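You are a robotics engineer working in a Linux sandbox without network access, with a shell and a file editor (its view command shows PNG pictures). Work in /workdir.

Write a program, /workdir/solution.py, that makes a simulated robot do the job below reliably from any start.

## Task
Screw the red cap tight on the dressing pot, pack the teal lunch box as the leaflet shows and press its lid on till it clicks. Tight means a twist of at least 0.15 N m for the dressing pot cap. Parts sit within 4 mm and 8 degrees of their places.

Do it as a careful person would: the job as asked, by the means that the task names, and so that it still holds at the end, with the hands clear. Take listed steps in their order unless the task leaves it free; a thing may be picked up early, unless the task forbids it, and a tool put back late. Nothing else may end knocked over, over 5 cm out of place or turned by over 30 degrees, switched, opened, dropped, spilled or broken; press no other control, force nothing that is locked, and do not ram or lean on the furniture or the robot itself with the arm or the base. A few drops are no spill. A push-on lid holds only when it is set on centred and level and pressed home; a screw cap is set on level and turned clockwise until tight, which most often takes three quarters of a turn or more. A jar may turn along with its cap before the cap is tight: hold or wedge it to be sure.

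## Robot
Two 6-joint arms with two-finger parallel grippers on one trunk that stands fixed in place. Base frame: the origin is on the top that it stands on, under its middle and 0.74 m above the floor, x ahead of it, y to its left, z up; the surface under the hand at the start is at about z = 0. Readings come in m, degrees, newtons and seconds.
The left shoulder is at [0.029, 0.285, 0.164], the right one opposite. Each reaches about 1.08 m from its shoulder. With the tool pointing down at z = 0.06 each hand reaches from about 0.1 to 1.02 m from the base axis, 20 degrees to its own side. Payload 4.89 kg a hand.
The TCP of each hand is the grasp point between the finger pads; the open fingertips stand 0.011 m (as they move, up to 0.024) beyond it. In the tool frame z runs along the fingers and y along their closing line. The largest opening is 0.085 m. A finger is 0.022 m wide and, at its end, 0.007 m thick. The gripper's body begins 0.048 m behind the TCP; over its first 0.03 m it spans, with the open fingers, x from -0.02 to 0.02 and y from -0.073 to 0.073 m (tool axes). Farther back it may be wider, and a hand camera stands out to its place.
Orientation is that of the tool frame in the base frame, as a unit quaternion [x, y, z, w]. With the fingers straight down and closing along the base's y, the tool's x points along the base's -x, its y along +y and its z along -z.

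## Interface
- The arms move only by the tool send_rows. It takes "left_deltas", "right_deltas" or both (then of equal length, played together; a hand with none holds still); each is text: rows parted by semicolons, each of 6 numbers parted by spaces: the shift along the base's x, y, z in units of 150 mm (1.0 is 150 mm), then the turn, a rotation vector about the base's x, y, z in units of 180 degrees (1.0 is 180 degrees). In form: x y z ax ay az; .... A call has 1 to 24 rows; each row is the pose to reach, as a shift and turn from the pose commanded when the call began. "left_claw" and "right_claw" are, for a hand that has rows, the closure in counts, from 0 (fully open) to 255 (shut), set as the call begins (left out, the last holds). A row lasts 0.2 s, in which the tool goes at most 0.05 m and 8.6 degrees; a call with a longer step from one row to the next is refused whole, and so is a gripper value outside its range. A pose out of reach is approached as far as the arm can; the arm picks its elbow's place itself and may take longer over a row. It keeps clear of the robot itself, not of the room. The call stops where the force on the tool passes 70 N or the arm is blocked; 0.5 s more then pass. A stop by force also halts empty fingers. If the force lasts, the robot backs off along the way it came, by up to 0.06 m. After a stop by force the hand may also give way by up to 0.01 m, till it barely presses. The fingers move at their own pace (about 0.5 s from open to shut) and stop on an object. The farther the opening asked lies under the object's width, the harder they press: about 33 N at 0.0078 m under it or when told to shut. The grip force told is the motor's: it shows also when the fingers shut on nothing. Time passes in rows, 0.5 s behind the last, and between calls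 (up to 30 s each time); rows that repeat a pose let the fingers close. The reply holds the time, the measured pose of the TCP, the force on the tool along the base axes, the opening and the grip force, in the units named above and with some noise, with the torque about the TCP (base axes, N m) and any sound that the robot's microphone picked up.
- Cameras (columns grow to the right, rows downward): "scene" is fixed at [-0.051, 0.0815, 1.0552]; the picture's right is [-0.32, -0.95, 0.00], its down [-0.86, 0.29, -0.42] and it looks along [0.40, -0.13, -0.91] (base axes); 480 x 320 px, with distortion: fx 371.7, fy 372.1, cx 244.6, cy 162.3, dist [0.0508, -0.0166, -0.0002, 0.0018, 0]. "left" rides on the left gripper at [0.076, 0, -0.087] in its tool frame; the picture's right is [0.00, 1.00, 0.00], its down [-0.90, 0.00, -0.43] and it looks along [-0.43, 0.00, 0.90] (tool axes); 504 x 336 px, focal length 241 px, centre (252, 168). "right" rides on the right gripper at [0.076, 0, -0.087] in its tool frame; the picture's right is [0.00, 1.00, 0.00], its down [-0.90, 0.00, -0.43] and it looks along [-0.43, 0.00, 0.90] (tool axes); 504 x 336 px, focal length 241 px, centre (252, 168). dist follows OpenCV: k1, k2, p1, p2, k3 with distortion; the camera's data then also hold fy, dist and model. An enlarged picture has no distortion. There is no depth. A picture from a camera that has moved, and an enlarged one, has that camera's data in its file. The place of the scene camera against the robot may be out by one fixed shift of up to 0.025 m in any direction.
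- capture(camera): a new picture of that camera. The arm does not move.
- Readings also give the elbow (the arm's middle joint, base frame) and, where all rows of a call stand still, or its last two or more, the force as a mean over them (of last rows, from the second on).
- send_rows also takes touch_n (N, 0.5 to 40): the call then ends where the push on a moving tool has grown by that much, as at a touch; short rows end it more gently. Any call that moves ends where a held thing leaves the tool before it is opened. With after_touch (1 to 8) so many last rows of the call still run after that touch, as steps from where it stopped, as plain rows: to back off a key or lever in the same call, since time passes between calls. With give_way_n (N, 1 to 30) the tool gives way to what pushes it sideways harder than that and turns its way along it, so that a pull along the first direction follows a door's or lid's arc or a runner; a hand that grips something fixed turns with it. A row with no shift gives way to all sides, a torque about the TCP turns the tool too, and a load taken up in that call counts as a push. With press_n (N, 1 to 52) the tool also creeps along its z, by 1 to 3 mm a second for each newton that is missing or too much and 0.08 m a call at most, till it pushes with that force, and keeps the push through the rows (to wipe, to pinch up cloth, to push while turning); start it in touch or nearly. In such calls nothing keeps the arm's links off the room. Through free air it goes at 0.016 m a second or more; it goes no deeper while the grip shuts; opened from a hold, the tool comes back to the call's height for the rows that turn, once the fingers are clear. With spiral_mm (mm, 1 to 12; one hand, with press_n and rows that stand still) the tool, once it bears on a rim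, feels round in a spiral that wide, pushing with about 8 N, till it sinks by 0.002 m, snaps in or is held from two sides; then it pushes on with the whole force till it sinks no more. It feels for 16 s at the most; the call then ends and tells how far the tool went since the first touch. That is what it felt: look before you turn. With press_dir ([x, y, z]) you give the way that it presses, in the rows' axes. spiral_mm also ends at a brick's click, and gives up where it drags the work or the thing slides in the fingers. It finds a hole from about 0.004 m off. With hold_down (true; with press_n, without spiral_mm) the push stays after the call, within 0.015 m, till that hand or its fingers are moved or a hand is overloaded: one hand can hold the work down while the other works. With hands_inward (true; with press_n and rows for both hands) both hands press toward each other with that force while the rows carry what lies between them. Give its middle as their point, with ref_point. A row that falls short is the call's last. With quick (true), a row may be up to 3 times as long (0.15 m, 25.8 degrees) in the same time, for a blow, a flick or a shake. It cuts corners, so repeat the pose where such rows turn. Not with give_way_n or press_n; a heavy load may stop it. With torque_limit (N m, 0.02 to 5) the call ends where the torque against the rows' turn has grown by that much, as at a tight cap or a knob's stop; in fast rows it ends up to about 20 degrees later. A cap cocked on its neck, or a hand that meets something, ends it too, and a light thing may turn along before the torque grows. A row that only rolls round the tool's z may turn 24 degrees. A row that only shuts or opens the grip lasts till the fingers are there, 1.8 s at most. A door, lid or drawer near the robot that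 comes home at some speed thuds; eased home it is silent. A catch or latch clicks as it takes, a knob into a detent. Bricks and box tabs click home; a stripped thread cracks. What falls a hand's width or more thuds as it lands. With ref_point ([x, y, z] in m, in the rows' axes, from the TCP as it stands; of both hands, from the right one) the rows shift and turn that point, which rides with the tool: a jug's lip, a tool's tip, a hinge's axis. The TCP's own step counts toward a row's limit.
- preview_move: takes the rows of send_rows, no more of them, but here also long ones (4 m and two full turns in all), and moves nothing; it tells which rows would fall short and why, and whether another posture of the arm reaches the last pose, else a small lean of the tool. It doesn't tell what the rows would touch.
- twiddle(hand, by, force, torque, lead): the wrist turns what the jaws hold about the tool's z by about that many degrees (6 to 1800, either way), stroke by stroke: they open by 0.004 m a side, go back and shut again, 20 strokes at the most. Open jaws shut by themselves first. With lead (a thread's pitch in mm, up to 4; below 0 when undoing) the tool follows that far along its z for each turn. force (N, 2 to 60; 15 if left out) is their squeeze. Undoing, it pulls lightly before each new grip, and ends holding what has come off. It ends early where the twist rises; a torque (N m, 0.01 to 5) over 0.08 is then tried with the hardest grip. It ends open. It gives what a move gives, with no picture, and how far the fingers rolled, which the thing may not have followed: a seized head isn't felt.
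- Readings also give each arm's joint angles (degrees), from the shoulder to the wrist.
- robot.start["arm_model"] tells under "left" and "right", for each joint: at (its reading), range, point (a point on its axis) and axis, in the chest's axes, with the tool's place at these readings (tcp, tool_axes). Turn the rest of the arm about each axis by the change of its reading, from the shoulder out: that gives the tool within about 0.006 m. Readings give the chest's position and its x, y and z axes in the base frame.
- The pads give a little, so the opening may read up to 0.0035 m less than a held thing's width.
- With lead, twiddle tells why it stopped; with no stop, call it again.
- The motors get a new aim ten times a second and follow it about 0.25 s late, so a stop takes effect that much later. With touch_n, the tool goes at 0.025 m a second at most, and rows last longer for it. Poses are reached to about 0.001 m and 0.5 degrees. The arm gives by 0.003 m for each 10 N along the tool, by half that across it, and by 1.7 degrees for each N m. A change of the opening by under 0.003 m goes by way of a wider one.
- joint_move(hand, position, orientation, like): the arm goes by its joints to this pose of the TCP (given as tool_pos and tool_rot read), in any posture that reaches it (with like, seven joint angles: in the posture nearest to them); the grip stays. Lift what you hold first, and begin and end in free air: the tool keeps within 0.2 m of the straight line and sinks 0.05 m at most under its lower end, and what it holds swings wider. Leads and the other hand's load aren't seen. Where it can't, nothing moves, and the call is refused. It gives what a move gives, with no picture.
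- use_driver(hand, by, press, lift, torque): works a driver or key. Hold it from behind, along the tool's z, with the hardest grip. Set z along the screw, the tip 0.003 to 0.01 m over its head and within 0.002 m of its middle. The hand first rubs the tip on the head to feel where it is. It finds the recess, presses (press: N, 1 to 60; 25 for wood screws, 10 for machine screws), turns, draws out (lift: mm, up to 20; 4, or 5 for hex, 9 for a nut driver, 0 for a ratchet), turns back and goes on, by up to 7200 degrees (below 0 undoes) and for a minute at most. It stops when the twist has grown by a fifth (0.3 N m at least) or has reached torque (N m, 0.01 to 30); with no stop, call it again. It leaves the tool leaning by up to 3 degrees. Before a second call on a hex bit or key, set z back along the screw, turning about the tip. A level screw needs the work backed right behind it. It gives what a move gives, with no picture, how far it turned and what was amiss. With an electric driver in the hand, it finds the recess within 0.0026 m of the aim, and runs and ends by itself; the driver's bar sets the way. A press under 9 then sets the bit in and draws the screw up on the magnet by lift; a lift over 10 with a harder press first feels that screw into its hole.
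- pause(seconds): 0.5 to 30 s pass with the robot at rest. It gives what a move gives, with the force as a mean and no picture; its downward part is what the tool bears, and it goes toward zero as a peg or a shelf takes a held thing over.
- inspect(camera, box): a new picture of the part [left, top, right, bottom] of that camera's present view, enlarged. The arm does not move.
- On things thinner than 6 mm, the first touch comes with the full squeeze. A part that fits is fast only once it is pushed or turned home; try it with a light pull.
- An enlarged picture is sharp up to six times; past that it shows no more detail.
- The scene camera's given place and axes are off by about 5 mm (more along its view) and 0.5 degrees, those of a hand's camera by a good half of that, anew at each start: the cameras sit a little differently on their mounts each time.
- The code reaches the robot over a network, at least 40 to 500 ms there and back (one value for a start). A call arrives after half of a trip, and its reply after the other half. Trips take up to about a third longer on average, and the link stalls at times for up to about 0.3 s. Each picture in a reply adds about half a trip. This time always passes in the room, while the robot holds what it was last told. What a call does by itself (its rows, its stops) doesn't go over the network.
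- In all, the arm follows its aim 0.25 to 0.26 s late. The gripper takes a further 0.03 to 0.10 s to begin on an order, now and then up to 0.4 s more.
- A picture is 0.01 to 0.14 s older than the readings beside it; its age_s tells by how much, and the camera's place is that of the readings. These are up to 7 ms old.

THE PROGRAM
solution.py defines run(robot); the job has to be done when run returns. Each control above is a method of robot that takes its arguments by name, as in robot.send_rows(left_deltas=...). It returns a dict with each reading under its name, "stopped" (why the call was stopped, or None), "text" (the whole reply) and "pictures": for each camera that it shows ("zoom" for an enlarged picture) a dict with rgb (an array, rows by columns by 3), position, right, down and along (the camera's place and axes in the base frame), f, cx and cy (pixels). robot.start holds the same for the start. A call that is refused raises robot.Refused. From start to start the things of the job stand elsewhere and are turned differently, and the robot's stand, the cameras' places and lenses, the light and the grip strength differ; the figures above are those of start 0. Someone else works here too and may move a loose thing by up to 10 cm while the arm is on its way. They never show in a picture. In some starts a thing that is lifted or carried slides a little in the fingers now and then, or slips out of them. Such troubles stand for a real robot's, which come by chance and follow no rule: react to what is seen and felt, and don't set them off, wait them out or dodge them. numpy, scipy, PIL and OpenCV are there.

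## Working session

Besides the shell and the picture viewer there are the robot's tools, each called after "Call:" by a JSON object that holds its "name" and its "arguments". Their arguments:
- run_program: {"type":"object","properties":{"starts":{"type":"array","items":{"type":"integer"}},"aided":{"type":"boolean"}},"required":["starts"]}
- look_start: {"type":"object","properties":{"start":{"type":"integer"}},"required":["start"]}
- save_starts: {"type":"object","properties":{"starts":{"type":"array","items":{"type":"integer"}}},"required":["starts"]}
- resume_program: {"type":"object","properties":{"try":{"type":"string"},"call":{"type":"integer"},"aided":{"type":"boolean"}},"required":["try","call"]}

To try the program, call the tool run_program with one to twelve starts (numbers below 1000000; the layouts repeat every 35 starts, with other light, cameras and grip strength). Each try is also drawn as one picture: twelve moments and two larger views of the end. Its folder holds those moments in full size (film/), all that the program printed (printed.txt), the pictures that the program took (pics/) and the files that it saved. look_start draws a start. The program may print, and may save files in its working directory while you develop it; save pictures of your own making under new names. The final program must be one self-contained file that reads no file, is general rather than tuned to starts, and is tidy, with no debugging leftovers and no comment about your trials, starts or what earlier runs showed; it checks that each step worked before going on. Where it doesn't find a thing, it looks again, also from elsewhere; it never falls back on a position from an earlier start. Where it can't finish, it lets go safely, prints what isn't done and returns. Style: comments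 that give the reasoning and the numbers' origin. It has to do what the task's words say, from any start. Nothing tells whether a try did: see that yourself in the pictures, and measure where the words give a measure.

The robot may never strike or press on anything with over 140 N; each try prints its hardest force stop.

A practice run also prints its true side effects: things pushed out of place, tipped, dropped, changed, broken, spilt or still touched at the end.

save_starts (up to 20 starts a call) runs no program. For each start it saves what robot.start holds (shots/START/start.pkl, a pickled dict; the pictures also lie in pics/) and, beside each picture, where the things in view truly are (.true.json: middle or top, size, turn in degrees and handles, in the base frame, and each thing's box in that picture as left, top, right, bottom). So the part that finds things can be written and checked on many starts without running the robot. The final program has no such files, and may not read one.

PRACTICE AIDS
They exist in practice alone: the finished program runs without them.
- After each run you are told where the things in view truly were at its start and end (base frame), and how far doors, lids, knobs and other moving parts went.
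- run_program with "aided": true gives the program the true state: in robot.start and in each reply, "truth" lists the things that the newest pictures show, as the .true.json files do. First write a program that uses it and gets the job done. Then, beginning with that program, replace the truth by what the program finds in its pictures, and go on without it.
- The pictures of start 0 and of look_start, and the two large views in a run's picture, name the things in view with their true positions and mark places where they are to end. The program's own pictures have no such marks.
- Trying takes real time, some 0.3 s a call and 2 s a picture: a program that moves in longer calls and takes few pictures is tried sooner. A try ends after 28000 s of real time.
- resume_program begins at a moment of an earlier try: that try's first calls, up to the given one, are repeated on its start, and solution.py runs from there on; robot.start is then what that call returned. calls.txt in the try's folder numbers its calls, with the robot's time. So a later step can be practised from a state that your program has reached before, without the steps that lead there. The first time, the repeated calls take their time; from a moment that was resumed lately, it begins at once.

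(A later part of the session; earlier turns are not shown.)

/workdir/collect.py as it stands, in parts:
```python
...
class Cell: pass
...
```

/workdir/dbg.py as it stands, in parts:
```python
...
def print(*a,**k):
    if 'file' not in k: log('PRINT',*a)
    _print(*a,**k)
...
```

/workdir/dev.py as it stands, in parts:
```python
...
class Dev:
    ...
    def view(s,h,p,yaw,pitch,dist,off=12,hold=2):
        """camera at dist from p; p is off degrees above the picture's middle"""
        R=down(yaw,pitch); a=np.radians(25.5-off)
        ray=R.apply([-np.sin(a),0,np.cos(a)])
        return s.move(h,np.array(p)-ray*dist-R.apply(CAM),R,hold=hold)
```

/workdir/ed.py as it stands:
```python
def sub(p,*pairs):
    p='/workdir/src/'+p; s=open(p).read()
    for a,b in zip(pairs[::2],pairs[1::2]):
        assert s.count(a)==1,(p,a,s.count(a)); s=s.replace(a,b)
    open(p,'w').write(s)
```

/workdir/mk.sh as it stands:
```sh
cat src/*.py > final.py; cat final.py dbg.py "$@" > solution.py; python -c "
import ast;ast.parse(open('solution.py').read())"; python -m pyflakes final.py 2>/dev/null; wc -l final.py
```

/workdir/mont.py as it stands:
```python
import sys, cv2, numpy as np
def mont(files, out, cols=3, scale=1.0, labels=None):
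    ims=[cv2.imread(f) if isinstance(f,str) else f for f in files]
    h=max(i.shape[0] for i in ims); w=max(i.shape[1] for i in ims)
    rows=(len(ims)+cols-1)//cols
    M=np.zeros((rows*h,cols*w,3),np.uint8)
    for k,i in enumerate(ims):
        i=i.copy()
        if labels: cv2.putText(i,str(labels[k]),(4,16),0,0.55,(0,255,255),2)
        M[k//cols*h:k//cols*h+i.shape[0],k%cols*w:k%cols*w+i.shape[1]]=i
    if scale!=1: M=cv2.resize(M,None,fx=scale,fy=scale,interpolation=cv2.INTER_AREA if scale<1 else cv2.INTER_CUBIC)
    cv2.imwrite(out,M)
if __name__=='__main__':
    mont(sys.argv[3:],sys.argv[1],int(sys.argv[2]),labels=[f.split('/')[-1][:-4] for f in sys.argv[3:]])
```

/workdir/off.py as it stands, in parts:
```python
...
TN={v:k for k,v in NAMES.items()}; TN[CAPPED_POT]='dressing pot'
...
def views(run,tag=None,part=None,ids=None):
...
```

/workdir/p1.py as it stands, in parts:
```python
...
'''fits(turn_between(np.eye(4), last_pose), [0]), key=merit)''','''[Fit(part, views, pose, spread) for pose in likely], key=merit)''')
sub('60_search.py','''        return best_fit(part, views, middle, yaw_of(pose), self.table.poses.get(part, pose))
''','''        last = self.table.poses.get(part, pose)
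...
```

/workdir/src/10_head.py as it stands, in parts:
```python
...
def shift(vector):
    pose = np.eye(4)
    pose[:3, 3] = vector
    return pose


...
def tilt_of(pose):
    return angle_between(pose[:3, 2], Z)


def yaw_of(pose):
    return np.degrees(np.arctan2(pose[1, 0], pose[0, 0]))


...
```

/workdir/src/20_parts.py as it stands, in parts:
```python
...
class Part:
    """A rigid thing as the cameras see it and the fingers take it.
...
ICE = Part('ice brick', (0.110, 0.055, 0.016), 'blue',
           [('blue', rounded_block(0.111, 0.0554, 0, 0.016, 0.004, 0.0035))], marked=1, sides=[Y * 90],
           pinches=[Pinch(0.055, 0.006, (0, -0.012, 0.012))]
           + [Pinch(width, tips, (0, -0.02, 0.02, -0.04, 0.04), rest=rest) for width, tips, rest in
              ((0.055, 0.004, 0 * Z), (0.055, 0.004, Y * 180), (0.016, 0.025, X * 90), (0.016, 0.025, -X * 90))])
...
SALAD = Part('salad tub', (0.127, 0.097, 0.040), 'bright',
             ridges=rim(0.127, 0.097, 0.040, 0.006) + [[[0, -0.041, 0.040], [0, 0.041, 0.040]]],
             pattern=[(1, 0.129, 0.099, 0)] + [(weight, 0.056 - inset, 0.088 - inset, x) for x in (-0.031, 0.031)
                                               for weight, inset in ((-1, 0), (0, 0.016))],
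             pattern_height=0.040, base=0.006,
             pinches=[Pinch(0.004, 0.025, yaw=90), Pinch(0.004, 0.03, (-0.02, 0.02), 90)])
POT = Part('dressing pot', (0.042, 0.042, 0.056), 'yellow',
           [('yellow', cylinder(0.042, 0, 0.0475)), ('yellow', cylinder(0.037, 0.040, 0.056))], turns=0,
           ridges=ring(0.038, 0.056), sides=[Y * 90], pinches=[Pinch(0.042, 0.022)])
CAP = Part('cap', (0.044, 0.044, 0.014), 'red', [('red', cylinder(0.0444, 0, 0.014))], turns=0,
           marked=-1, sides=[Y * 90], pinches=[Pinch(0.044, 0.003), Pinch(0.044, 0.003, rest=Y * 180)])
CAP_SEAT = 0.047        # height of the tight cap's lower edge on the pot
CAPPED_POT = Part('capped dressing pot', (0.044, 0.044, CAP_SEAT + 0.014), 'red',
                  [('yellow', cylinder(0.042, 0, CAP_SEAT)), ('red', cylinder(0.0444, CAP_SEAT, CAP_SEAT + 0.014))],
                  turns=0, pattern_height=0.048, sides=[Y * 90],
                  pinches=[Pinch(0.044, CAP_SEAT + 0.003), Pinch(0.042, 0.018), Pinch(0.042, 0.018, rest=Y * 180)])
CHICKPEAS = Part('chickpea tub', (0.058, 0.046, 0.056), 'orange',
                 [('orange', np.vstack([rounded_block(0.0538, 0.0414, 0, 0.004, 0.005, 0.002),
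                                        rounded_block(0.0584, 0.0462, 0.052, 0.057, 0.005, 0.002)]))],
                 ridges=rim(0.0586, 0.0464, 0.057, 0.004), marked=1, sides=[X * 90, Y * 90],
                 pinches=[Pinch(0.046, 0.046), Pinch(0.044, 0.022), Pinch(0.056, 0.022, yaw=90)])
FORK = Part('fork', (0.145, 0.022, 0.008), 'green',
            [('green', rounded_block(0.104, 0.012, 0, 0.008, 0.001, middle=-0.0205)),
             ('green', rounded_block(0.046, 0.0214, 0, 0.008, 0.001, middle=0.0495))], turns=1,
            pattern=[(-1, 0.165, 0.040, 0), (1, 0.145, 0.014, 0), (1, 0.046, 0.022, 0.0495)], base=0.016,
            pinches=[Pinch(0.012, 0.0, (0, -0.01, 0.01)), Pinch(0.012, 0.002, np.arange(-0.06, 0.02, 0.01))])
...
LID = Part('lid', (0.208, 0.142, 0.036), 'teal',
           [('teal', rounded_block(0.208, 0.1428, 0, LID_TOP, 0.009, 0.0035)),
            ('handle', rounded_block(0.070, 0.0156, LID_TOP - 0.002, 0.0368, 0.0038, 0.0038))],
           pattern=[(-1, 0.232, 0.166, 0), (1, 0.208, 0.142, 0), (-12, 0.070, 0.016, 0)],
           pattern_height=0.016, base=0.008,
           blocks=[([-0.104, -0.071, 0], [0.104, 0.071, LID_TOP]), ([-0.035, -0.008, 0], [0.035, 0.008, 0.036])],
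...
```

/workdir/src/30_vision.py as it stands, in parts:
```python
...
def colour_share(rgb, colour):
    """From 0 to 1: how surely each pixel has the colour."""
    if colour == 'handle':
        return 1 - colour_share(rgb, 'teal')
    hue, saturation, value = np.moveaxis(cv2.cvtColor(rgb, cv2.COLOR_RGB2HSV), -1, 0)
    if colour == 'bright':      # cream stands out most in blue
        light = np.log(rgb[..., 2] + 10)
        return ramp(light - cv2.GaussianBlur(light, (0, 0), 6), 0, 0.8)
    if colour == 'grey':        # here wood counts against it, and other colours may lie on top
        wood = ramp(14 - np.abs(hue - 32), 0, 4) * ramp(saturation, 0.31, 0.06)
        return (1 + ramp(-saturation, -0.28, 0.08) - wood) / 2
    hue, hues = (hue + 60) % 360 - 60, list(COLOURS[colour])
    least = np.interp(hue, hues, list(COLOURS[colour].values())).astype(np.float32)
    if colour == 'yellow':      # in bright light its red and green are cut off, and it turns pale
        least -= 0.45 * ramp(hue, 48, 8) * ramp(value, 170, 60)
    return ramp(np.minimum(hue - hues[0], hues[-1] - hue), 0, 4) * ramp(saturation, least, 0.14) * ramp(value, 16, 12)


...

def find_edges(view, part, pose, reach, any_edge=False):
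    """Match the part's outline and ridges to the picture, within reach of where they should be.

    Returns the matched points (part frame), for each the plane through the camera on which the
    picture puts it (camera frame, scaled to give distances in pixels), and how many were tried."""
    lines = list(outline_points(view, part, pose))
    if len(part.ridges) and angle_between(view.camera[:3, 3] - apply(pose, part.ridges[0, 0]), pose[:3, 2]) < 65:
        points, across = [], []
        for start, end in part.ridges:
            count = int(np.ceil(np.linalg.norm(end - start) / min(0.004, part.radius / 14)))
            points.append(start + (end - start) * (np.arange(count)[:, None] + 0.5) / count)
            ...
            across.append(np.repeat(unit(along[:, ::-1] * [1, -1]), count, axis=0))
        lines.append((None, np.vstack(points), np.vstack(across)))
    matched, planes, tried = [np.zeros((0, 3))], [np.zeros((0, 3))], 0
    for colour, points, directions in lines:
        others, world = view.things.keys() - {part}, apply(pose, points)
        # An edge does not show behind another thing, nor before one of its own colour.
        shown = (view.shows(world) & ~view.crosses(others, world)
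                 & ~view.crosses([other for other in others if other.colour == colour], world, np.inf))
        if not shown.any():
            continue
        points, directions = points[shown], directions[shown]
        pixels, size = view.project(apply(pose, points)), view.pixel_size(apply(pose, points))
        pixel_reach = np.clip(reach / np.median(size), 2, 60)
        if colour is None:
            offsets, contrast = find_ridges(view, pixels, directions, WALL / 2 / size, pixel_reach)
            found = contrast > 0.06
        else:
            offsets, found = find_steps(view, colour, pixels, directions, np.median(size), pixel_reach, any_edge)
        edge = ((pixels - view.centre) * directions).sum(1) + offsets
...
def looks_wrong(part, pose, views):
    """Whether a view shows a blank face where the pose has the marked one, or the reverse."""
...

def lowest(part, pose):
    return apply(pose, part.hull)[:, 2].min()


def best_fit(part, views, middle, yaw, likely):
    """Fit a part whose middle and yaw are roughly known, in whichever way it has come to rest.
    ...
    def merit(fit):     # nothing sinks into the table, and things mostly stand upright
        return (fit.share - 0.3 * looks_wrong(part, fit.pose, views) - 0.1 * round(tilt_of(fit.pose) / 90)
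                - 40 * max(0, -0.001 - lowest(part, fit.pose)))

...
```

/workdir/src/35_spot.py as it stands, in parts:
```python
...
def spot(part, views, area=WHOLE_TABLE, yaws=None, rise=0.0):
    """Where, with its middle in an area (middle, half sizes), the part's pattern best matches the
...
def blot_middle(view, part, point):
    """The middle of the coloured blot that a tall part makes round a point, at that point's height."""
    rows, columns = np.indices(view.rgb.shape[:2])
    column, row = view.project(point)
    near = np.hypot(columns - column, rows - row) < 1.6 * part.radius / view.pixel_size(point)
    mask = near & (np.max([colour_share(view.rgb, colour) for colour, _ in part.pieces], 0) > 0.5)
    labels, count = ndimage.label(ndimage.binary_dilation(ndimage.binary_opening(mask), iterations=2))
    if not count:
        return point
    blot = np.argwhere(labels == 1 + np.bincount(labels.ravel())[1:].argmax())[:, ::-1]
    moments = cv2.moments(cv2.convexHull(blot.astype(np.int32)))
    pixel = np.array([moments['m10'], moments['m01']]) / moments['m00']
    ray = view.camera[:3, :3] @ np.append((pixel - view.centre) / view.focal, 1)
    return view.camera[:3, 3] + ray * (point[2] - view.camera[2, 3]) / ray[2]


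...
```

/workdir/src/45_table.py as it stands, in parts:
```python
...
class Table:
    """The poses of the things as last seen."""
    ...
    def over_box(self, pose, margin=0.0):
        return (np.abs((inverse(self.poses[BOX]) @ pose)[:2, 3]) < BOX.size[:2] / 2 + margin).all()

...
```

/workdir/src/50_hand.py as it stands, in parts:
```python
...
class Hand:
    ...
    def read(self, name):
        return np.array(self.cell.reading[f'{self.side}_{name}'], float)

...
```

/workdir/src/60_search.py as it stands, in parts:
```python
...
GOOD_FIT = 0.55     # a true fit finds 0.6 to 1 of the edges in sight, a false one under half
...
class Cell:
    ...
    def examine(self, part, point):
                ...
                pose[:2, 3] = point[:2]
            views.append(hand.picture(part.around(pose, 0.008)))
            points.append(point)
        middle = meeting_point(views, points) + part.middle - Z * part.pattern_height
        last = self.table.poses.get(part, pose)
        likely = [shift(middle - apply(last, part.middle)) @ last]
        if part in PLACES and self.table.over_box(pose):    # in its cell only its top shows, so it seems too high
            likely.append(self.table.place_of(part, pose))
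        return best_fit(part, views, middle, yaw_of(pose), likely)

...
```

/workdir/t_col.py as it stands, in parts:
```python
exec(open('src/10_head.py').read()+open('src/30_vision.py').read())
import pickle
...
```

```bash
cd /workdir; ls runs/*/views.pkl | wc -l; ls runs/*/views.pkl | tail -40 | tr '\n' ' '; echo; cat off.py; echo ----; cat t_top.py; echo ----; cat e5.py; echo ----; cat src/45_table.py; df -h . | tail -1
```

```text
69
runs/025_start17/views.pkl runs/025_start6/views.pkl runs/025_start7/views.pkl runs/025_start8/views.pkl runs/026_start15/views.pkl runs/026_start18/views.pkl runs/027_start15/views.pkl runs/028_start0/views.pkl runs/028_start15/views.pkl runs/028_start16/views.pkl runs/028_start18/views.pkl runs/028_start19/views.pkl runs/028_start20/views.pkl runs/028_start21/views.pkl runs/028_start22/views.pkl runs/029_start10/views.pkl runs/030_start0/views.pkl runs/030_start1/views.pkl runs/030_start10/views.pkl runs/030_start2/views.pkl runs/030_start22/views.pkl runs/030_start3/views.pkl runs/030_start4/views.pkl runs/030_start5/views.pkl runs/030_start9/views.pkl runs/031_start41/views.pkl runs/031_start42/views.pkl runs/031_start44/views.pkl runs/031_start47/views.pkl runs/031_start48/views.pkl runs/031_start49/views.pkl runs/031_start50/views.pkl runs/031_start53/views.pkl runs/031_start56/views.pkl runs/032_start42/views.pkl runs/033_start42/views.pkl runs/034_start46/views.pkl runs/034_start52/views.pkl runs/034_start76/views.pkl runs/034_start77/views.pkl 
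import glob,pickle,sys,time
exec(''.join(open(f).read() for f in sorted(glob.glob('/workdir/src/*.py'))))
from mont import mont
np.set_printoptions(linewidth=250,suppress=True)
NAMES={'teal lunch box':BOX,'ice brick':ICE,'salad tub':SALAD,'chickpea tub':CHICKPEAS,'dressing pot':POT,'lunch fork':FORK,'dressing pot cap':CAP,'lunch box lid':LID}
TN={v:k for k,v in NAMES.items()}; TN[CAPPED_POT]='dressing pot'
BYNAME={p.name:p for p in list(NAMES.values())+[CAPPED_POT,LEAFLET,*BOARDS]}
class Fake: pass
def setpose(c,side,T,op):
    c.reading[side+'_tool_pos']=T[:3,3]; c.reading[side+'_tool_rot']=Rotation.from_matrix(T[:3,:3]).as_quat(); c.reading[side+'_opening']=op
def load(f):
    d=pickle.load(open(f,'rb')); c=Fake(); c.reading={}; c.table=Table(); c.hands={s:Hand(c,s) for s in('left','right')}
    for l in d['log']:
        h=c.hands[l['hand']]; setpose(c,h.side,l['pose'],l['opening']); setpose(c,h.other.side,l['other'],l.get('other_opening',0.085)); l['view']=View(h,l['pic'])
        if 'mount' in l: h.mount=l['mount']
    return c,d['log'],d.get('truth')
def views(run,tag=None,part=None,ids=None):
    d=pickle.load(open(f'/workdir/runs/{run}/views.pkl' if '/' not in run else run+'/views.pkl','rb')); H={}
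    for s,m in d['mounts'].items(): H[s]=Fake(); H[s].mount=m
    out=[]
    for r in d['views']:
        if (ids and r['id']+1 not in ids) or (tag and r['tag']!=tag) or (part and r['part']!=part.name): continue
        v=View.__new__(View); v.__dict__.update(r); v.hand=H[r['side']]; v.things={BYNAME[k]:t for k,t in r['things'].items()}
        v.raw=cv2.imdecode(r['png'],1); v.rgb=cv2.GaussianBlur(v.raw.astype(np.float32),(0,0),0.6)*r['gains']; v.rgb=v.rgb.clip(0,255*r['gains'].min()); out.append(v)
    return out
def tpose(t):
    p=NAMES[t['name']]; T=shift(t['centre'])@turn(Z*t['yaw'])
    if t['tilt']>60: T=T@turn(X*90)
    return T@shift(-p.middle)
def img(v): return np.clip(v.rgb[:,:,::-1],0,255).astype(np.uint8).copy()
def draw(v,part,pose,reach=0.0012,up=1):
    im=img(v)
    if up>1: im=cv2.resize(im,None,fx=up,fy=up,interpolation=cv2.INTER_CUBIC)
    def dot(p,c): cv2.circle(im,(int(((p[0]+.5)*up-.5)*16),int(((p[1]+.5)*up-.5)*16)),14,c,-1,cv2.LINE_AA,4)
    al=[p for _,p,_ in outline_points(v,part,pose)]+[np.linspace(a,b,2+int(np.linalg.norm(b-a)/0.006)) for a,b in part.ridges]
    P=apply(pose,np.vstack(al))
    for p,s in zip(v.project(P).clip(-1e3,2e3),v.shows(P)&~v.crosses(v.things.keys()-{part},P)): dot(p,(255,0,255) if s else (255,255,255))
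    pts,pl,_=find_edges(v,part,pose,reach)
    if len(pts):
        m=(pl*apply(inverse(v.camera),apply(pose,pts))).sum(1)
        for p,e in zip(v.project(apply(pose,pts)),m): dot(p,(0,0,0) if abs(e)<max(1,0.0008/v.pixel_size(pose[:3,3])) else (0,0,255))
    return im
STARTS=(0,1,2,4,6,7,8,11,13,15,17,20)
def recal(V):
    """recompute the mounts from the last calibration views"""
    out={}
    for side in('right','left'):
        W=[v for v in V if v.tag=='calibrate' and v.side==side][-5:]; W=W[1:]; h=W[0].hand; t=W[-1].truth['teal lunch box']
        h.mount=np.eye(4); f=Fit(BOX,W,tpose(t),ON_THE_TABLE,hand=h); out[side]=(f,W,h)
    return out
----
# a part dropped at random, in any rest: how many moves till it can be packed?
import sys; A=sys.argv[1:]; sys.argv=sys.argv[:1]
exec(open('sim.py').read())
if len(A)>2: can_be_stood_up=lambda c,p:True
_sd=Hand.send
def send(s,rows,closure=None,**k):
    if 'press_dir' in k: s.cell.table.poses[PART]=shift((rows[-1]-rows[0])[:3,3])@s.cell.table.poses[PART]; EV.append('draw')
    return _sd(s,rows,closure,**k)
Hand.send=send
res=collections.Counter()
for seed in range(int(A[0]),int(A[1])):
    g=np.random.default_rng(seed); u=g.uniform; P=layout(1000+seed%23); EV=[]
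    PART,R=[(CHICKPEAS,X*90),(CHICKPEAS,Y*90),(CAPPED_POT,Y*90),(CHICKPEAS,X*180),(CAP,Y*180),(ICE,Y*180),(POT,Y*90)][seed%7]
    order=[POT,CAP,ICE,SALAD,CAPPED_POT,CHICKPEAS]
    for q in order[:order.index(PART)+1]:
        if q is not POT or PART is not CAP: P.pop(q,None)
    lx,ly=P[LEAFLET][:2,3]
    while True:
        T=shift([u(0.08,lx),ly+u(-0.35,0.35),0])@turn(Z*u(0,360))@PART.resting(R); b=place_balls(T[None],PART.balls)*[1,1,0,1]
        if block_gap(b,P[GREY_BOARD],GREY_BOARD.size/2)[0]<0 or block_gap(b,P[WHITE_BOARD],WHITE_BOARD.size/2)[0]<0: continue
        if ball_gap(b,np.array([[0,0,0,.07],[.06,.42,0,.1],[.06,-.42,0,.1]]))[0]<0.0 or (b[0,:,0]+b[0,:,3]).max()>lx: continue
        if all(block_gap(b,shift(U[:3,3]*[1,1,0])@turn(Z*yaw_of(U)),q.size/2*[1,1,9])[0]>0.0 for q,U in P.items() if q not in(LEAFLET,*BOARDS)): break
    P[PART]=T; r=Robot(); c=Cell(r); r.cell=c; c.table.poses=P; t0=time.time(); ok=False
    if PART is POT: find=lambda:find_strokes(c)
    elif PART is CAP: find=lambda:best_plan(find_grasps(c,PART,(0,)),lambda p:(0,None))
    else: find=lambda: best_plan(find_grasps(c,PART,leans_for(PART)),lambda plan: goal_in_box(plan.hand,PART,plan.grasp))
    for c.setbacks in range(4):
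        try: recover(c); arrange(c,PART,find); ok=True; break
        except Trouble as e: EV.append('!'+str(e)[-40:])
    n=sum(e.startswith('reloc') for e in EV); res[PART.name[:8],ok,n]+=1
    if not ok or n>3 or any(e[0] in'!dO' for e in EV): print(seed,PART.name,R,apply(T,PART.middle).round(2),ok,n,[e for e in EV if not e.startswith('reloc')],round(time.time()-t0),flush=True)
print(sorted(res.items()))
----


# ---- experiment: let each part fall once, near or over the box
_DUE={'set':{ICE,SALAD,CAPPED_POT,CHICKPEAS,FORK,LID,CAP}}
_fol=Hand.follow
def _dropping(self,way,*a,**k):
    import inspect as _i
    st=[f.function for f in _i.stack(0)[1:4]]
    g=_DUE.setdefault('g',np.random.default_rng(int(abs(self.cell.table.poses.get(BOX,np.eye(4))[0,3])*1e6)+len(_VS))) if self.load else None
    if self.load in _DUE['set'] and st[0]=='go' and st[1] in('put_in','press_lid_on','screw_cap_on'):
        part=self.load; _DUE['set'].discard(part)
        if part is not CAP or g.uniform()<0.5:
            rows=subdivide([self.pose]+list(way),0.008,2); mids=np.array([apply(r@self.load_pose,part.middle) for r in rows])
            d=(np.abs(apply(inverse(self.cell.table.poses[BOX]),mids)[:,:2])-BOX.size[:2]/2).max(1)
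            near=np.flatnonzero(d<0.6*part.radius) if part is not CAP else []
            k=g.choice(near) if len(near) else g.integers(len(rows))
            n=max(1,int(len(way)*(k+1)/len(rows)))
            _fol(self,list(way[:n-1])+[rows[k]])
            log('DROP',part.name,(apply(inverse(self.cell.table.poses[BOX]),mids[k])*1000).round(0))
            hold=self.load; self.load=None
            self.set_opening(min(0.085,self.opening+0.012)); self.load=hold; self.set_opening(0)
            return
    return _fol(self,way,*a,**k)
Hand.follow=_dropping
def persist(cell, step, *arguments):
    for cell.setbacks in range(5):
        try:
            recover(cell); step(cell, *arguments); return True
        except Trouble as trouble:
            print(f'Setback: {trouble}.')
    print('GAVE UP',step.__name__,*[a.name for a in arguments])
    return step is not Cell.explore and step is not cap_pot
----
# ---------------------------------------------------------------------------------------------
# What is known of the table

CLUTTER = 0.066     # no loose thing stands higher than the box; the hands travel above this
# The room as triangulated from pictures, with 0.02 m or more to spare: (low corner, high corner)
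# from the table's landmark, of the window, the left wall with its knob, the shelf on the right,
# the side table behind the left arm, and the jug on it.
FURNITURE = np.array([([0.23, -2, -1], [2, 2, 2]), ([-2, 0.9, -1], [2, 2, 2]), ([0.01, -2, 0.66], [2, -0.68, 2]),
                      ([-2, 0.5, -1], [-0.645, 2, 0.15]), ([-2, 0.53, -1], [-0.69, 2, 0.35])])


class Table:
    """The poses of the things as last seen."""

    def __init__(self):
        self.poses = {}
        self.packed = set()

    def place_of(self, part, pose=None):
        """A part's place in the box; of its look-alike turns, the one nearest to a pose (its own)."""
        place = self.poses[BOX] @ shift(PLACES[part])
        yaw = yaw_of(inverse(place) @ (self.poses[part] if pose is None else pose))
        return place @ turn(Z * (np.round(yaw * part.turns / 360) * 360 / part.turns if part.turns else yaw))

    def note(self, part, pose):
        """Take down a new pose, and return it.  The box takes its contents along; full, it looks
        much the same from both ends, and is taken not to have been turned round."""
        if part is BOX:
            pose = min(pose, pose @ turn(Z * 180), key=lambda option: gap(option, self.poses[BOX])[1])
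            for inside in self.packed:
                self.poses[inside] = pose @ inverse(self.poses[BOX]) @ self.poses[inside]
        self.poses[part] = pose
        return pose

    def over_box(self, pose, margin=0.0):
        return (np.abs((inverse(self.poses[BOX]) @ pose)[:2, 3]) < BOX.size[:2] / 2 + margin).all()

    def let_fall(self, part):
        """Expect a part that was lost in the air on the table below, or on the box."""
        pose = self.poses[part]
        self.poses[part] = shift(Z * (PLACES[LID][2] * self.over_box(pose, 0.05) - pose[2, 3])) @ pose

    @property
    def landmark(self):
        """Where the table's middle line passes the leaflet's foot.  The leaflet stands about on
        that line and the boards lie to its sides; in doubt, the side table counts as near."""
        if LEAFLET not in self.poses:       # before the first look, window and side table count as very near
            return np.array([0.46, -0.1, 0])
        offsets = {LEAFLET: 0, GREY_BOARD: -0.265, WHITE_BOARD: 0.25}
        sideways = min(self.poses[part][1, 3] - y for part, y in offsets.items())
        return np.array([self.poses[LEAFLET][0, 3], sideways, 0])

    def furniture_gap(self, balls):
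        return np.min([block_gap(balls, shift((low + high) / 2), (high - low) / 2)
                       for low, high in FURNITURE + self.landmark], 0)

    def thing_gap(self, balls, skip=(), floor=CLUTTER):
        """For each pose, the least air between the balls and the things, or a floor at some height."""
        gaps = (balls[..., 2] - balls[..., 3]).min(-1) - floor
        for part, pose in self.poses.items():
            if part not in skip and (floor < CLUTTER or apply(pose, part.corners)[:, 2].max() > CLUTTER + 0.002):
                for low, high in part.blocks:
                    gaps = np.minimum(gaps, block_gap(balls, pose @ shift((low + high) / 2), (high - low) / 2))
        return gaps

    def free_places(self, part, hand, rest, near):
        """Flat, free places where the part can rest in the given way and the hand has ample room:
        their poses, and a cost for each that grows as they get tight or far from a point."""
        x, y, _ = self.landmark
        spots = np.array(list(itertools.product(np.arange(0.1, x - 0.07, 0.02), y + np.arange(-0.5, 0.51, 0.02), [0])))
        # In this ring round its foot, and this far from the mast, the hand can take any yaw.
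        reach = np.linalg.norm(spots - hand.foot, axis=1)
        spots = spots[(reach > 0.3) & (reach < 0.62) & (np.linalg.norm(spots, axis=1) > 0.22)]
        poses = np.array([turn(Z * yaw) @ part.resting(rest) for yaw in range(0, 360, 30)])[None].repeat(len(spots), 0)
        poses[..., :3, 3] += spots[:, None]
        poses = poses.reshape(-1, 4, 4)
        outline = place_balls(poses, np.insert(part.corners, 3, 0, axis=1))
        # A place lies either well off the boards or well within the grey one.
        inside = np.abs(apply(inverse(self.poses[GREY_BOARD]), outline[..., :3])[..., :2])
        on_board = (inside < GREY_BOARD.size[:2] / 2 - 0.012).all((1, 2))
        poses[on_board, 2, 3] += BOARD_TOP
        balls = place_balls(poses, part.balls)
        flattened = balls * [1, 1, 0, 1]
        edge = np.min([block_gap(flattened, self.poses[board], board.size / 2) for board in BOARDS], 0)
        air = np.minimum(self.thing_gap(balls, (part, *BOARDS), -1),
                         block_gap(flattened, self.poses[BOX], BOX.size / 2))
        good = (air > 0.012) & (on_board | (edge > 0.014))
        costs = (100 * (0.06 - air).clip(0) + 12 * np.linalg.norm(poses[:, :3, 3] - near, axis=1)
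                 + hand.cell.whim(len(poses)) / 3)
        return poses[good], costs[good]


/dev/vda        252G  3.6G   78G   5% /
```

```bash
cd /workdir; export OMP_NUM_THREADS=1 OPENBLAS_NUM_THREADS=1; python - <<'E'
from ed import sub
sub('30_vision.py',
"""    if colour == 'handle':
        return 1 - colour_share(rgb, 'teal')
""","""    if ' or ' in colour:
        return np.max([colour_share(rgb, one) for one in colour.split(' or ')], 0)
    if colour == 'handle':
        return 1 - colour_share(rgb, 'teal')
""",
'''def find_edges(view, part, pose, reach, any_edge=False):
    """Match the part's outline and ridges to the picture, within reach of where they should be.
''','''def find_edges(view, part, pose, reach, any_edge=False, only=None):
    """Match the part's outline and ridges, or only its outline of one colour, to the picture,
    within reach of where they should be.
''',
"""        if not shown.any():
            continue
        points, directions = points[shown]""","""        if not shown.any() or only not in (None, colour):
            continue
        points, directions = points[shown]""",
'''def lowest(part, pose):''','''def lacks_cap(fit, views):
    """Whether a fit of the capped pot rests on the yellow body alone, as it would on the open pot."""
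    if fit.part is not CAPPED_POT:
        return False
    edges = [find_edges(view, fit.part, fit.pose, 0.002, only='red') for view in views]
    return sum(len(points) for points, _, _ in edges) < 0.3 * sum(tried for _, _, tried in edges)


def lowest(part, pose):''',
"""        return (fit.share - 0.3 * looks_wrong(part, fit.pose, views) - 0.1 * round(tilt_of(fit.pose) / 90)
                - 40 * max(0, -0.001 - lowest(part, fit.pose)))""",
"""        return (fit.share - 0.3 * (looks_wrong(part, fit.pose, views) or lacks_cap(fit, views))
                - 0.1 * round(tilt_of(fit.pose) / 90) - 40 * max(0, -0.001 - lowest(part, fit.pose)))""")
sub('35_spot.py',"(np.max([colour_share(view.rgb, colour) for colour, _ in part.pieces], 0) > 0.5)","(colour_share(view.rgb, part.colour) > 0.5)")
sub('20_parts.py',"CAPPED_POT = Part('capped dressing pot', (0.044, 0.044, CAP_SEAT + 0.014), 'red',",
"# Dropped, the capped pot may come to stand on its cap, and then shows little but yellow.\nCAPPED_POT = Part('capped dressing pot', (0.044, 0.044, CAP_SEAT + 0.014), 'red or yellow',")
sub('60_search.py',"        return best_fit(part, views, middle, yaw_of(pose), likely)","        fit = best_fit(part, views, middle, yaw_of(pose), likely)\n        return None if lacks_cap(fit, views) else fit")
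E
cat > t_ry.py <<'E'
# old (red) against new (red or yellow) spotting of the capped pot in saved wide pictures
from off import *
import os
for f in sorted(glob.glob('runs/0[23]*/views.pkl'))[int(sys.argv[1])::2]:
    run=os.path.dirname(f)
    try: V=views(run,'examine',CAPPED_POT)
    except Exception as e: print(run,repr(e)[:40]); continue
    out=[]
    for w,z in zip(V,V[1:]):
        if w.focal>242 or z.focal<242 or z.id!=w.id+1: continue
        t=w.truth.get('dressing pot')
        if not t: continue
        p=np.array(t['centre']); T=Table(); T.poses=w.things
        rises=(0,0.04) if T.over_box(shift(p)) else (0,); r=[]
        for col in('red','red or yellow'):
            CAPPED_POT.colour=col
            s,P=max((spot(CAPPED_POT,[w],(p[:2],[.13,.13]),rise=k)[0] for k in rises),key=lambda x:x[0]); r.append(f'{s:.2f}/{np.linalg.norm(P[:2,3]-p[:2])*1000:.0f}')
        out.append(('B' if len(rises)>1 else '')+(f't{t["tilt"]:.0f} ' if t['tilt']>5 else '')+'>'.join(r))
    print(run[5:],' | '.join(out[:8]),flush=True)
E
python t_ry.py 0 > /tmp/a.txt 2>&1 & python t_ry.py 1 > /tmp/b.txt 2>&1; wait; cat /tmp/a.txt /tmp/b.txt | sort | awk 'NF>1' | cut -c1-200
```

```text
020_start10 0.90/3>0.79/3 | 0.87/4>0.78/3
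020_start2 0.87/3>0.87/3 | 0.88/5>0.80/8
020_start5 0.88/4>0.79/3 | 0.87/4>0.78/0
023_start3 0.89/3>0.79/3 | 0.89/4>0.78/3
023_start4 0.88/4>0.76/4 | 0.88/3>0.78/3
025_start11 0.87/4>0.87/4 | 0.72/3>0.72/10
025_start12 0.87/4>0.76/3 | 0.88/4>0.78/3
025_start17 0.88/4>0.79/3 | 0.89/4>0.79/0
025_start6 0.89/3>0.79/5 | 0.88/3>0.79/3
025_start7 0.88/3>0.78/5 | 0.88/3>0.79/3
025_start8 0.87/3>0.77/0 | 0.87/3>0.78/3
028_start0 0.89/7>0.79/7 | 0.88/8>0.80/6
028_start15 0.88/7>0.78/6 | 0.89/6>0.80/6
028_start16 0.89/4>0.79/3 | 0.88/3>0.79/3
028_start18 0.88/4>0.78/4 | 0.88/3>0.82/0
028_start19 0.89/7>0.79/7 | 0.89/9>0.79/6
028_start20 0.88/4>0.76/4 | 0.88/4>0.79/3
028_start21 0.88/4>0.78/3 | 0.88/4>0.79/0
028_start22 0.89/4>0.77/0 | 0.87/3>0.78/3
030_start0 0.89/7>0.80/7 | 0.89/9>0.79/9
030_start1 0.89/3>0.79/3 | 0.89/3>0.80/3
030_start10 0.89/4>0.80/3 | 0.88/4>0.79/3
030_start2 0.88/4>0.78/0 | 0.87/3>0.78/3
030_start22 0.89/3>0.79/5 | 0.88/3>0.79/3
030_start3 0.88/3>0.78/5 | 0.88/3>0.80/3
030_start4 0.89/4>0.78/0 | 0.88/4>0.79/0
030_start5 0.87/3>0.86/3 | 0.89/3>0.80/3
030_start9 0.88/3>0.79/3 | 0.88/3>0.78/3
031_start41 0.88/4>0.78/4 | 0.87/3>0.78/3
031_start42 0.89/4>0.77/3 | 0.89/4>0.78/4
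031_start44 0.87/3>0.77/3 | 0.89/2>0.80/2
031_start47 0.88/4>0.76/0 | 0.87/5>0.78/5
031_start48 0.89/3>0.79/3 | 0.88/3>0.79/3
031_start49 0.90/4>0.79/3 | 0.88/3>0.79/0
031_start50 t89 0.25/20>0.66/18 | t89 0.30/32>0.72/13 | 0.89/6>0.88/6 | 0.89/8>0.81/8 | 0.73/4>0.81/8 | 0.89/5>0.80/5
031_start53 0.88/4>0.78/2 | 0.89/4>0.79/0
031_start56 0.88/4>0.77/3 | 0.88/4>0.78/0
034_start46 0.88/4>0.77/3 | 0.88/4>0.78/0
034_start52 0.87/3>0.78/3 | 0.87/3>0.78/3
034_start76 0.88/4>0.77/0 | 0.88/4>0.79/0
034_start77 0.88/3>0.79/3 | 0.89/4>0.78/3
```

```bash
cd /workdir; export OMP_NUM_THREADS=1 OPENBLAS_NUM_THREADS=1; cat > t_lc.py <<'E'
from off import *
import os
for f in sorted(glob.glob('runs/03*/views.pkl'))[int(sys.argv[1])::2]:
    run=os.path.dirname(f); out=[]
    for part in(POT,CAP,CAPPED_POT):
        V=[v for v in views(run,'examine',part) if v.focal>242][:2]
        if len(V)<2: continue
        t=V[-1].truth.get(TN[part])
        if not t: continue
        for v in V:
            for q in(POT,CAP,CAPPED_POT): v.things.pop(q,None)
        mid=np.array(t['centre']); fit=best_fit(CAPPED_POT,V,mid,0,[shift(mid-CAPPED_POT.middle)])
        e=[find_edges(v,CAPPED_POT,fit.pose,0.002,only='red') for v in V]
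        ok=fit.share>GOOD_FIT and fit.shares.min()>.4 and fit.doubt[:3].max()<.003 and lowest(CAPPED_POT,fit.pose)>-.008
        out.append(f"{part.name[:6]} sh {fit.share:.2f} t{tilt_of(fit.pose):.0f} red {sum(len(x[0]) for x in e)}/{sum(x[2] for x in e)} {'ACCEPT' if ok and not lacks_cap(fit,V) else 'no'}")
    print(run[5:],' | '.join(out),flush=True)
E
python t_lc.py 0 > /tmp/a.txt 2>&1 & python t_lc.py 1 > /tmp/b.txt 2>&1; wait; cat /tmp/a.txt /tmp/b.txt | sort | awk 'NF>1' | cut -c1-200
cat > e12.py <<'E'


# ---- experiment: begin with the capped pot lost
LOOSE_PARTS=(LID,ICE,SALAD,FORK,CHICKPEAS)
_ex=Cell.explore
def _explore(c):
    _ex(c); c.table.poses[CAPPED_POT]=shift([0.17,-0.15,0])
Cell.explore=_explore
E
sh mk.sh e12.py
```

```text
030_start0 dressi sh 0.60 t90 red 0/116 no | cap sh 0.61 t180 red 139/139 ACCEPT | capped sh 0.81 t0 red 131/131 ACCEPT
030_start1 dressi sh 0.39 t0 red 0/154 no | cap sh 0.49 t174 red 128/130 no | capped sh 0.94 t0 red 144/144 ACCEPT
030_start10 dressi sh 0.43 t0 red 0/134 no | cap sh 0.53 t176 red 131/131 no | capped sh 0.91 t0 red 124/124 ACCEPT
030_start2 dressi sh 0.40 t13 red 0/152 no | cap sh 0.47 t165 red 127/127 no | capped sh 0.95 t0 red 124/124 ACCEPT
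030_start22 dressi sh 0.40 t0 red 0/132 no | cap sh 0.55 t176 red 134/135 no | capped sh 0.97 t0 red 143/143 ACCEPT
030_start3 dressi sh 0.43 t0 red 0/136 no | cap sh 0.46 t176 red 120/120 no | capped sh 0.97 t0 red 146/146 ACCEPT
030_start4 dressi sh 0.36 t0 red 0/146 no | cap sh 0.55 t178 red 133/133 ACCEPT | capped sh 0.95 t0 red 124/124 ACCEPT
030_start5 dressi sh 0.44 t0 red 0/138 no | cap sh 0.60 t177 red 134/134 ACCEPT | capped sh 0.94 t0 red 152/152 ACCEPT
030_start9 dressi sh 0.32 t18 red 0/157 no | cap sh 0.60 t179 red 136/136 ACCEPT | capped sh 0.95 t0 red 135/135 ACCEPT
031_start41 dressi sh 0.38 t17 red 0/137 no | cap sh 0.56 t179 red 134/134 ACCEPT | capped sh 0.96 t0 red 134/134 ACCEPT
031_start42 dressi sh 0.44 t0 red 0/134 no | cap sh 0.58 t179 red 135/135 ACCEPT | capped sh 0.96 t0 red 123/123 ACCEPT
031_start44 dressi sh 0.28 t18 red 0/164 no | cap sh 0.59 t180 red 132/132 ACCEPT | capped sh 0.96 t0 red 144/144 ACCEPT
031_start47 dressi sh 0.42 t0 red 0/135 no | cap sh 0.28 t178 red 67/67 no | capped sh 0.95 t0 red 119/119 ACCEPT
031_start48 dressi sh 0.34 t0 red 0/150 no | cap sh 0.52 t164 red 135/135 no | capped sh 0.90 t0 red 134/134 ACCEPT
031_start49 dressi sh 0.43 t0 red 0/154 no | cap sh 0.46 t179 red 122/122 no | capped sh 0.91 t0 red 124/124 ACCEPT
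031_start50 dressi sh 0.28 t18 red 0/151 no | cap sh 0.40 t175 red 119/120 no | capped sh 0.98 t88 red 98/101 ACCEPT
031_start53 dressi sh 0.49 t0 red 0/134 no | cap sh 0.60 t177 red 136/136 ACCEPT | capped sh 0.93 t0 red 125/125 ACCEPT
031_start56 dressi sh 0.37 t0 red 0/153 no | cap sh 0.58 t177 red 136/136 ACCEPT | capped sh 0.93 t0 red 125/125 ACCEPT
034_start46 dressi sh 0.56 t85 red 0/97 no | cap sh 0.47 t166 red 121/121 no | capped sh 0.96 t0 red 124/124 ACCEPT
034_start52 dressi sh 0.55 t88 red 0/108 no | cap sh 0.54 t178 red 133/133 no | capped sh 0.93 t0 red 136/136 ACCEPT
034_start76 dressi sh 0.33 t16 red 0/141 no | cap sh 0.53 t179 red 133/133 no | capped sh 0.93 t0 red 124/124 ACCEPT
034_start77 dressi sh 0.27 t0 red 0/140 no | cap sh 0.47 t175 red 113/113 no | capped sh 0.97 t0 red 124/124 ACCEPT
2188 final.py
```

```bash
cd /workdir; export OMP_NUM_THREADS=1 OPENBLAS_NUM_THREADS=1; python - <<'E'
from ed import sub
sub('30_vision.py','''def lacks_cap(fit, views):
    """Whether a fit of the capped pot rests on the yellow body alone, as it would on the open pot."""
    if fit.part is not CAPPED_POT:
        return False
    edges = [find_edges(view, fit.part, fit.pose, 0.002, only='red') for view in views]
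    return sum(len(points) for points, _, _ in edges) < 0.3 * sum(tried for _, _, tried in edges)
''','''def lacks_a_piece(fit, views):
    """Whether a fit of the capped pot rests on one colour alone, as on the open pot or the loose cap."""
    for colour, _ in fit.part.pieces if fit.part is CAPPED_POT else ():
        edges = [find_edges(view, fit.part, fit.pose, 0.002, only=colour) for view in views]
        if sum(len(points) for points, _, _ in edges) < 0.35 * sum(tried for _, _, tried in edges):
            return True
    return False
''',"or lacks_cap(fit, views))","or lacks_a_piece(fit, views))")
sub('60_search.py',"lacks_cap","lacks_a_piece")
s=open('t_lc.py').read().replace('lacks_cap','lacks_a_piece').replace("only='red'","only='yellow'").replace(' red {',' yel {')
open('t_lc.py','w').write(s)
E
python t_lc.py 0 > /tmp/a.txt 2>&1 & python t_lc.py 1 > /tmp/b.txt 2>&1; wait; cat /tmp/a.txt /tmp/b.txt | sort | awk 'NF>1' | cut -c1-200; sh mk.sh e12.py
```

```text
030_start0 dressi sh 0.60 t90 yel 174/174 no | cap sh 0.61 t180 yel 0/89 no | capped sh 0.81 t0 yel 71/102 ACCEPT
030_start1 dressi sh 0.39 t0 yel 114/119 no | cap sh 0.49 t174 yel 0/116 no | capped sh 0.94 t0 yel 111/115 ACCEPT
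030_start10 dressi sh 0.43 t0 yel 106/106 no | cap sh 0.53 t176 yel 0/115 no | capped sh 0.91 t0 yel 91/96 ACCEPT
030_start2 dressi sh 0.40 t13 yel 104/104 no | cap sh 0.47 t165 yel 0/130 no | capped sh 0.95 t0 yel 92/97 ACCEPT
030_start22 dressi sh 0.40 t0 yel 110/129 no | cap sh 0.55 t176 yel 0/90 no | capped sh 0.97 t0 yel 109/114 ACCEPT
030_start3 dressi sh 0.43 t0 yel 110/111 no | cap sh 0.46 t176 yel 0/131 no | capped sh 0.97 t0 yel 109/113 ACCEPT
030_start4 dressi sh 0.36 t0 yel 110/131 no | cap sh 0.55 t178 yel 0/102 no | capped sh 0.95 t0 yel 93/97 ACCEPT
030_start5 dressi sh 0.44 t0 yel 108/108 no | cap sh 0.60 t177 yel 0/89 no | capped sh 0.94 t0 yel 80/87 ACCEPT
030_start9 dressi sh 0.32 t18 yel 81/81 no | cap sh 0.60 t179 yel 0/89 no | capped sh 0.95 t0 yel 100/104 ACCEPT
031_start41 dressi sh 0.38 t17 yel 98/107 no | cap sh 0.56 t179 yel 0/102 no | capped sh 0.96 t0 yel 100/106 ACCEPT
031_start42 dressi sh 0.44 t0 yel 125/127 no | cap sh 0.58 t179 yel 0/98 no | capped sh 0.96 t0 yel 96/98 ACCEPT
031_start44 dressi sh 0.28 t18 yel 86/87 no | cap sh 0.59 t180 yel 0/92 no | capped sh 0.96 t0 yel 110/115 ACCEPT
031_start47 dressi sh 0.42 t0 yel 104/104 no | cap sh 0.28 t178 yel 0/174 no | capped sh 0.95 t0 yel 108/110 ACCEPT
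031_start48 dressi sh 0.34 t0 yel 114/114 no | cap sh 0.52 t164 yel 0/117 no | capped sh 0.90 t0 yel 101/107 ACCEPT
031_start49 dressi sh 0.43 t0 yel 118/118 no | cap sh 0.46 t179 yel 0/141 no | capped sh 0.91 t0 yel 85/97 ACCEPT
031_start50 dressi sh 0.28 t18 yel 79/79 no | cap sh 0.40 t175 yel 0/149 no | capped sh 0.98 t88 yel 168/168 ACCEPT
031_start53 dressi sh 0.49 t0 yel 128/128 no | cap sh 0.60 t177 yel 0/86 no | capped sh 0.93 t0 yel 93/97 ACCEPT
031_start56 dressi sh 0.37 t0 yel 115/119 no | cap sh 0.58 t177 yel 0/96 no | capped sh 0.93 t0 yel 90/98 ACCEPT
034_start46 dressi sh 0.56 t85 yel 172/174 no | cap sh 0.47 t166 yel 0/127 no | capped sh 0.96 t0 yel 92/96 ACCEPT
034_start52 dressi sh 0.55 t88 yel 156/156 no | cap sh 0.54 t178 yel 0/109 no | capped sh 0.93 t0 yel 100/106 ACCEPT
034_start76 dressi sh 0.33 t16 yel 90/102 no | cap sh 0.53 t179 yel 0/100 no | capped sh 0.93 t0 yel 91/97 ACCEPT
034_start77 dressi sh 0.27 t0 yel 97/110 no | cap sh 0.47 t175 yel 0/126 no | capped sh 0.97 t0 yel 92/96 ACCEPT
2189 final.py
```

Call:
{"name": "resume_program", "arguments": {"try": "035_start29", "call": 178, "aided": true}}

```text
start 29: the program ran to its end; ended at 1013 s after 432 calls; force stops 0; side effects: none; picture: runs/036_start29/film.png
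truly, at the start (base frame, m): teal lunch box middle [0.324, 0.032, 0.033], turned 165.0 degrees; ice brick middle [0.138, 0.246, 0.013], turned -176.0 degrees; salad tub middle [0.394, 0.31, 0.028], turned 93.0 degrees; chickpea tub middle [0.105, 0.146, 0.028], turned -32.0 degrees; dressing pot middle [0.098, -0.051, 0.028], turned -18.0 degrees; lunch fork middle [0.278, 0.323, 0.02], turned -86.0 degrees; dressing pot cap middle [0.191, -0.337, 0.014], turned 177.0 degrees; lunch box lid middle [0.393, -0.28, 0.026], turned -12.0 degrees; lunch box leaflet middle [0.556, 0.05, 0.133], turned -90.0 degrees; grey lunch box board middle [0.311, -0.226, 0.004], turned -89.0 degrees
truly, at the end (base frame, m): teal lunch box middle [0.326, 0.032, 0.033], turned 165.0 degrees; salad tub middle [0.36, 0.039, 0.04], turned -14.0 degrees; lunch fork middle [0.314, -0.017, 0.05], turned 165.0 degrees; lunch box lid middle [0.326, 0.032, 0.074], turned -15.0 degrees; grey lunch box board middle [0.311, -0.227, 0.004], turned -89.0 degrees; lunch box leaflet middle [0.556, 0.05, 0.133], turned -90.0 degrees; white lunch box board middle [0.302, 0.325, 0.008], turned -86.0 degrees
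Setback: the ice brick slipped out of the fingers.
Setback: the capped dressing pot slipped out of the fingers.
The lunch box is packed and shut.
real 1018 cpu 54 calls 432 pics 137
```

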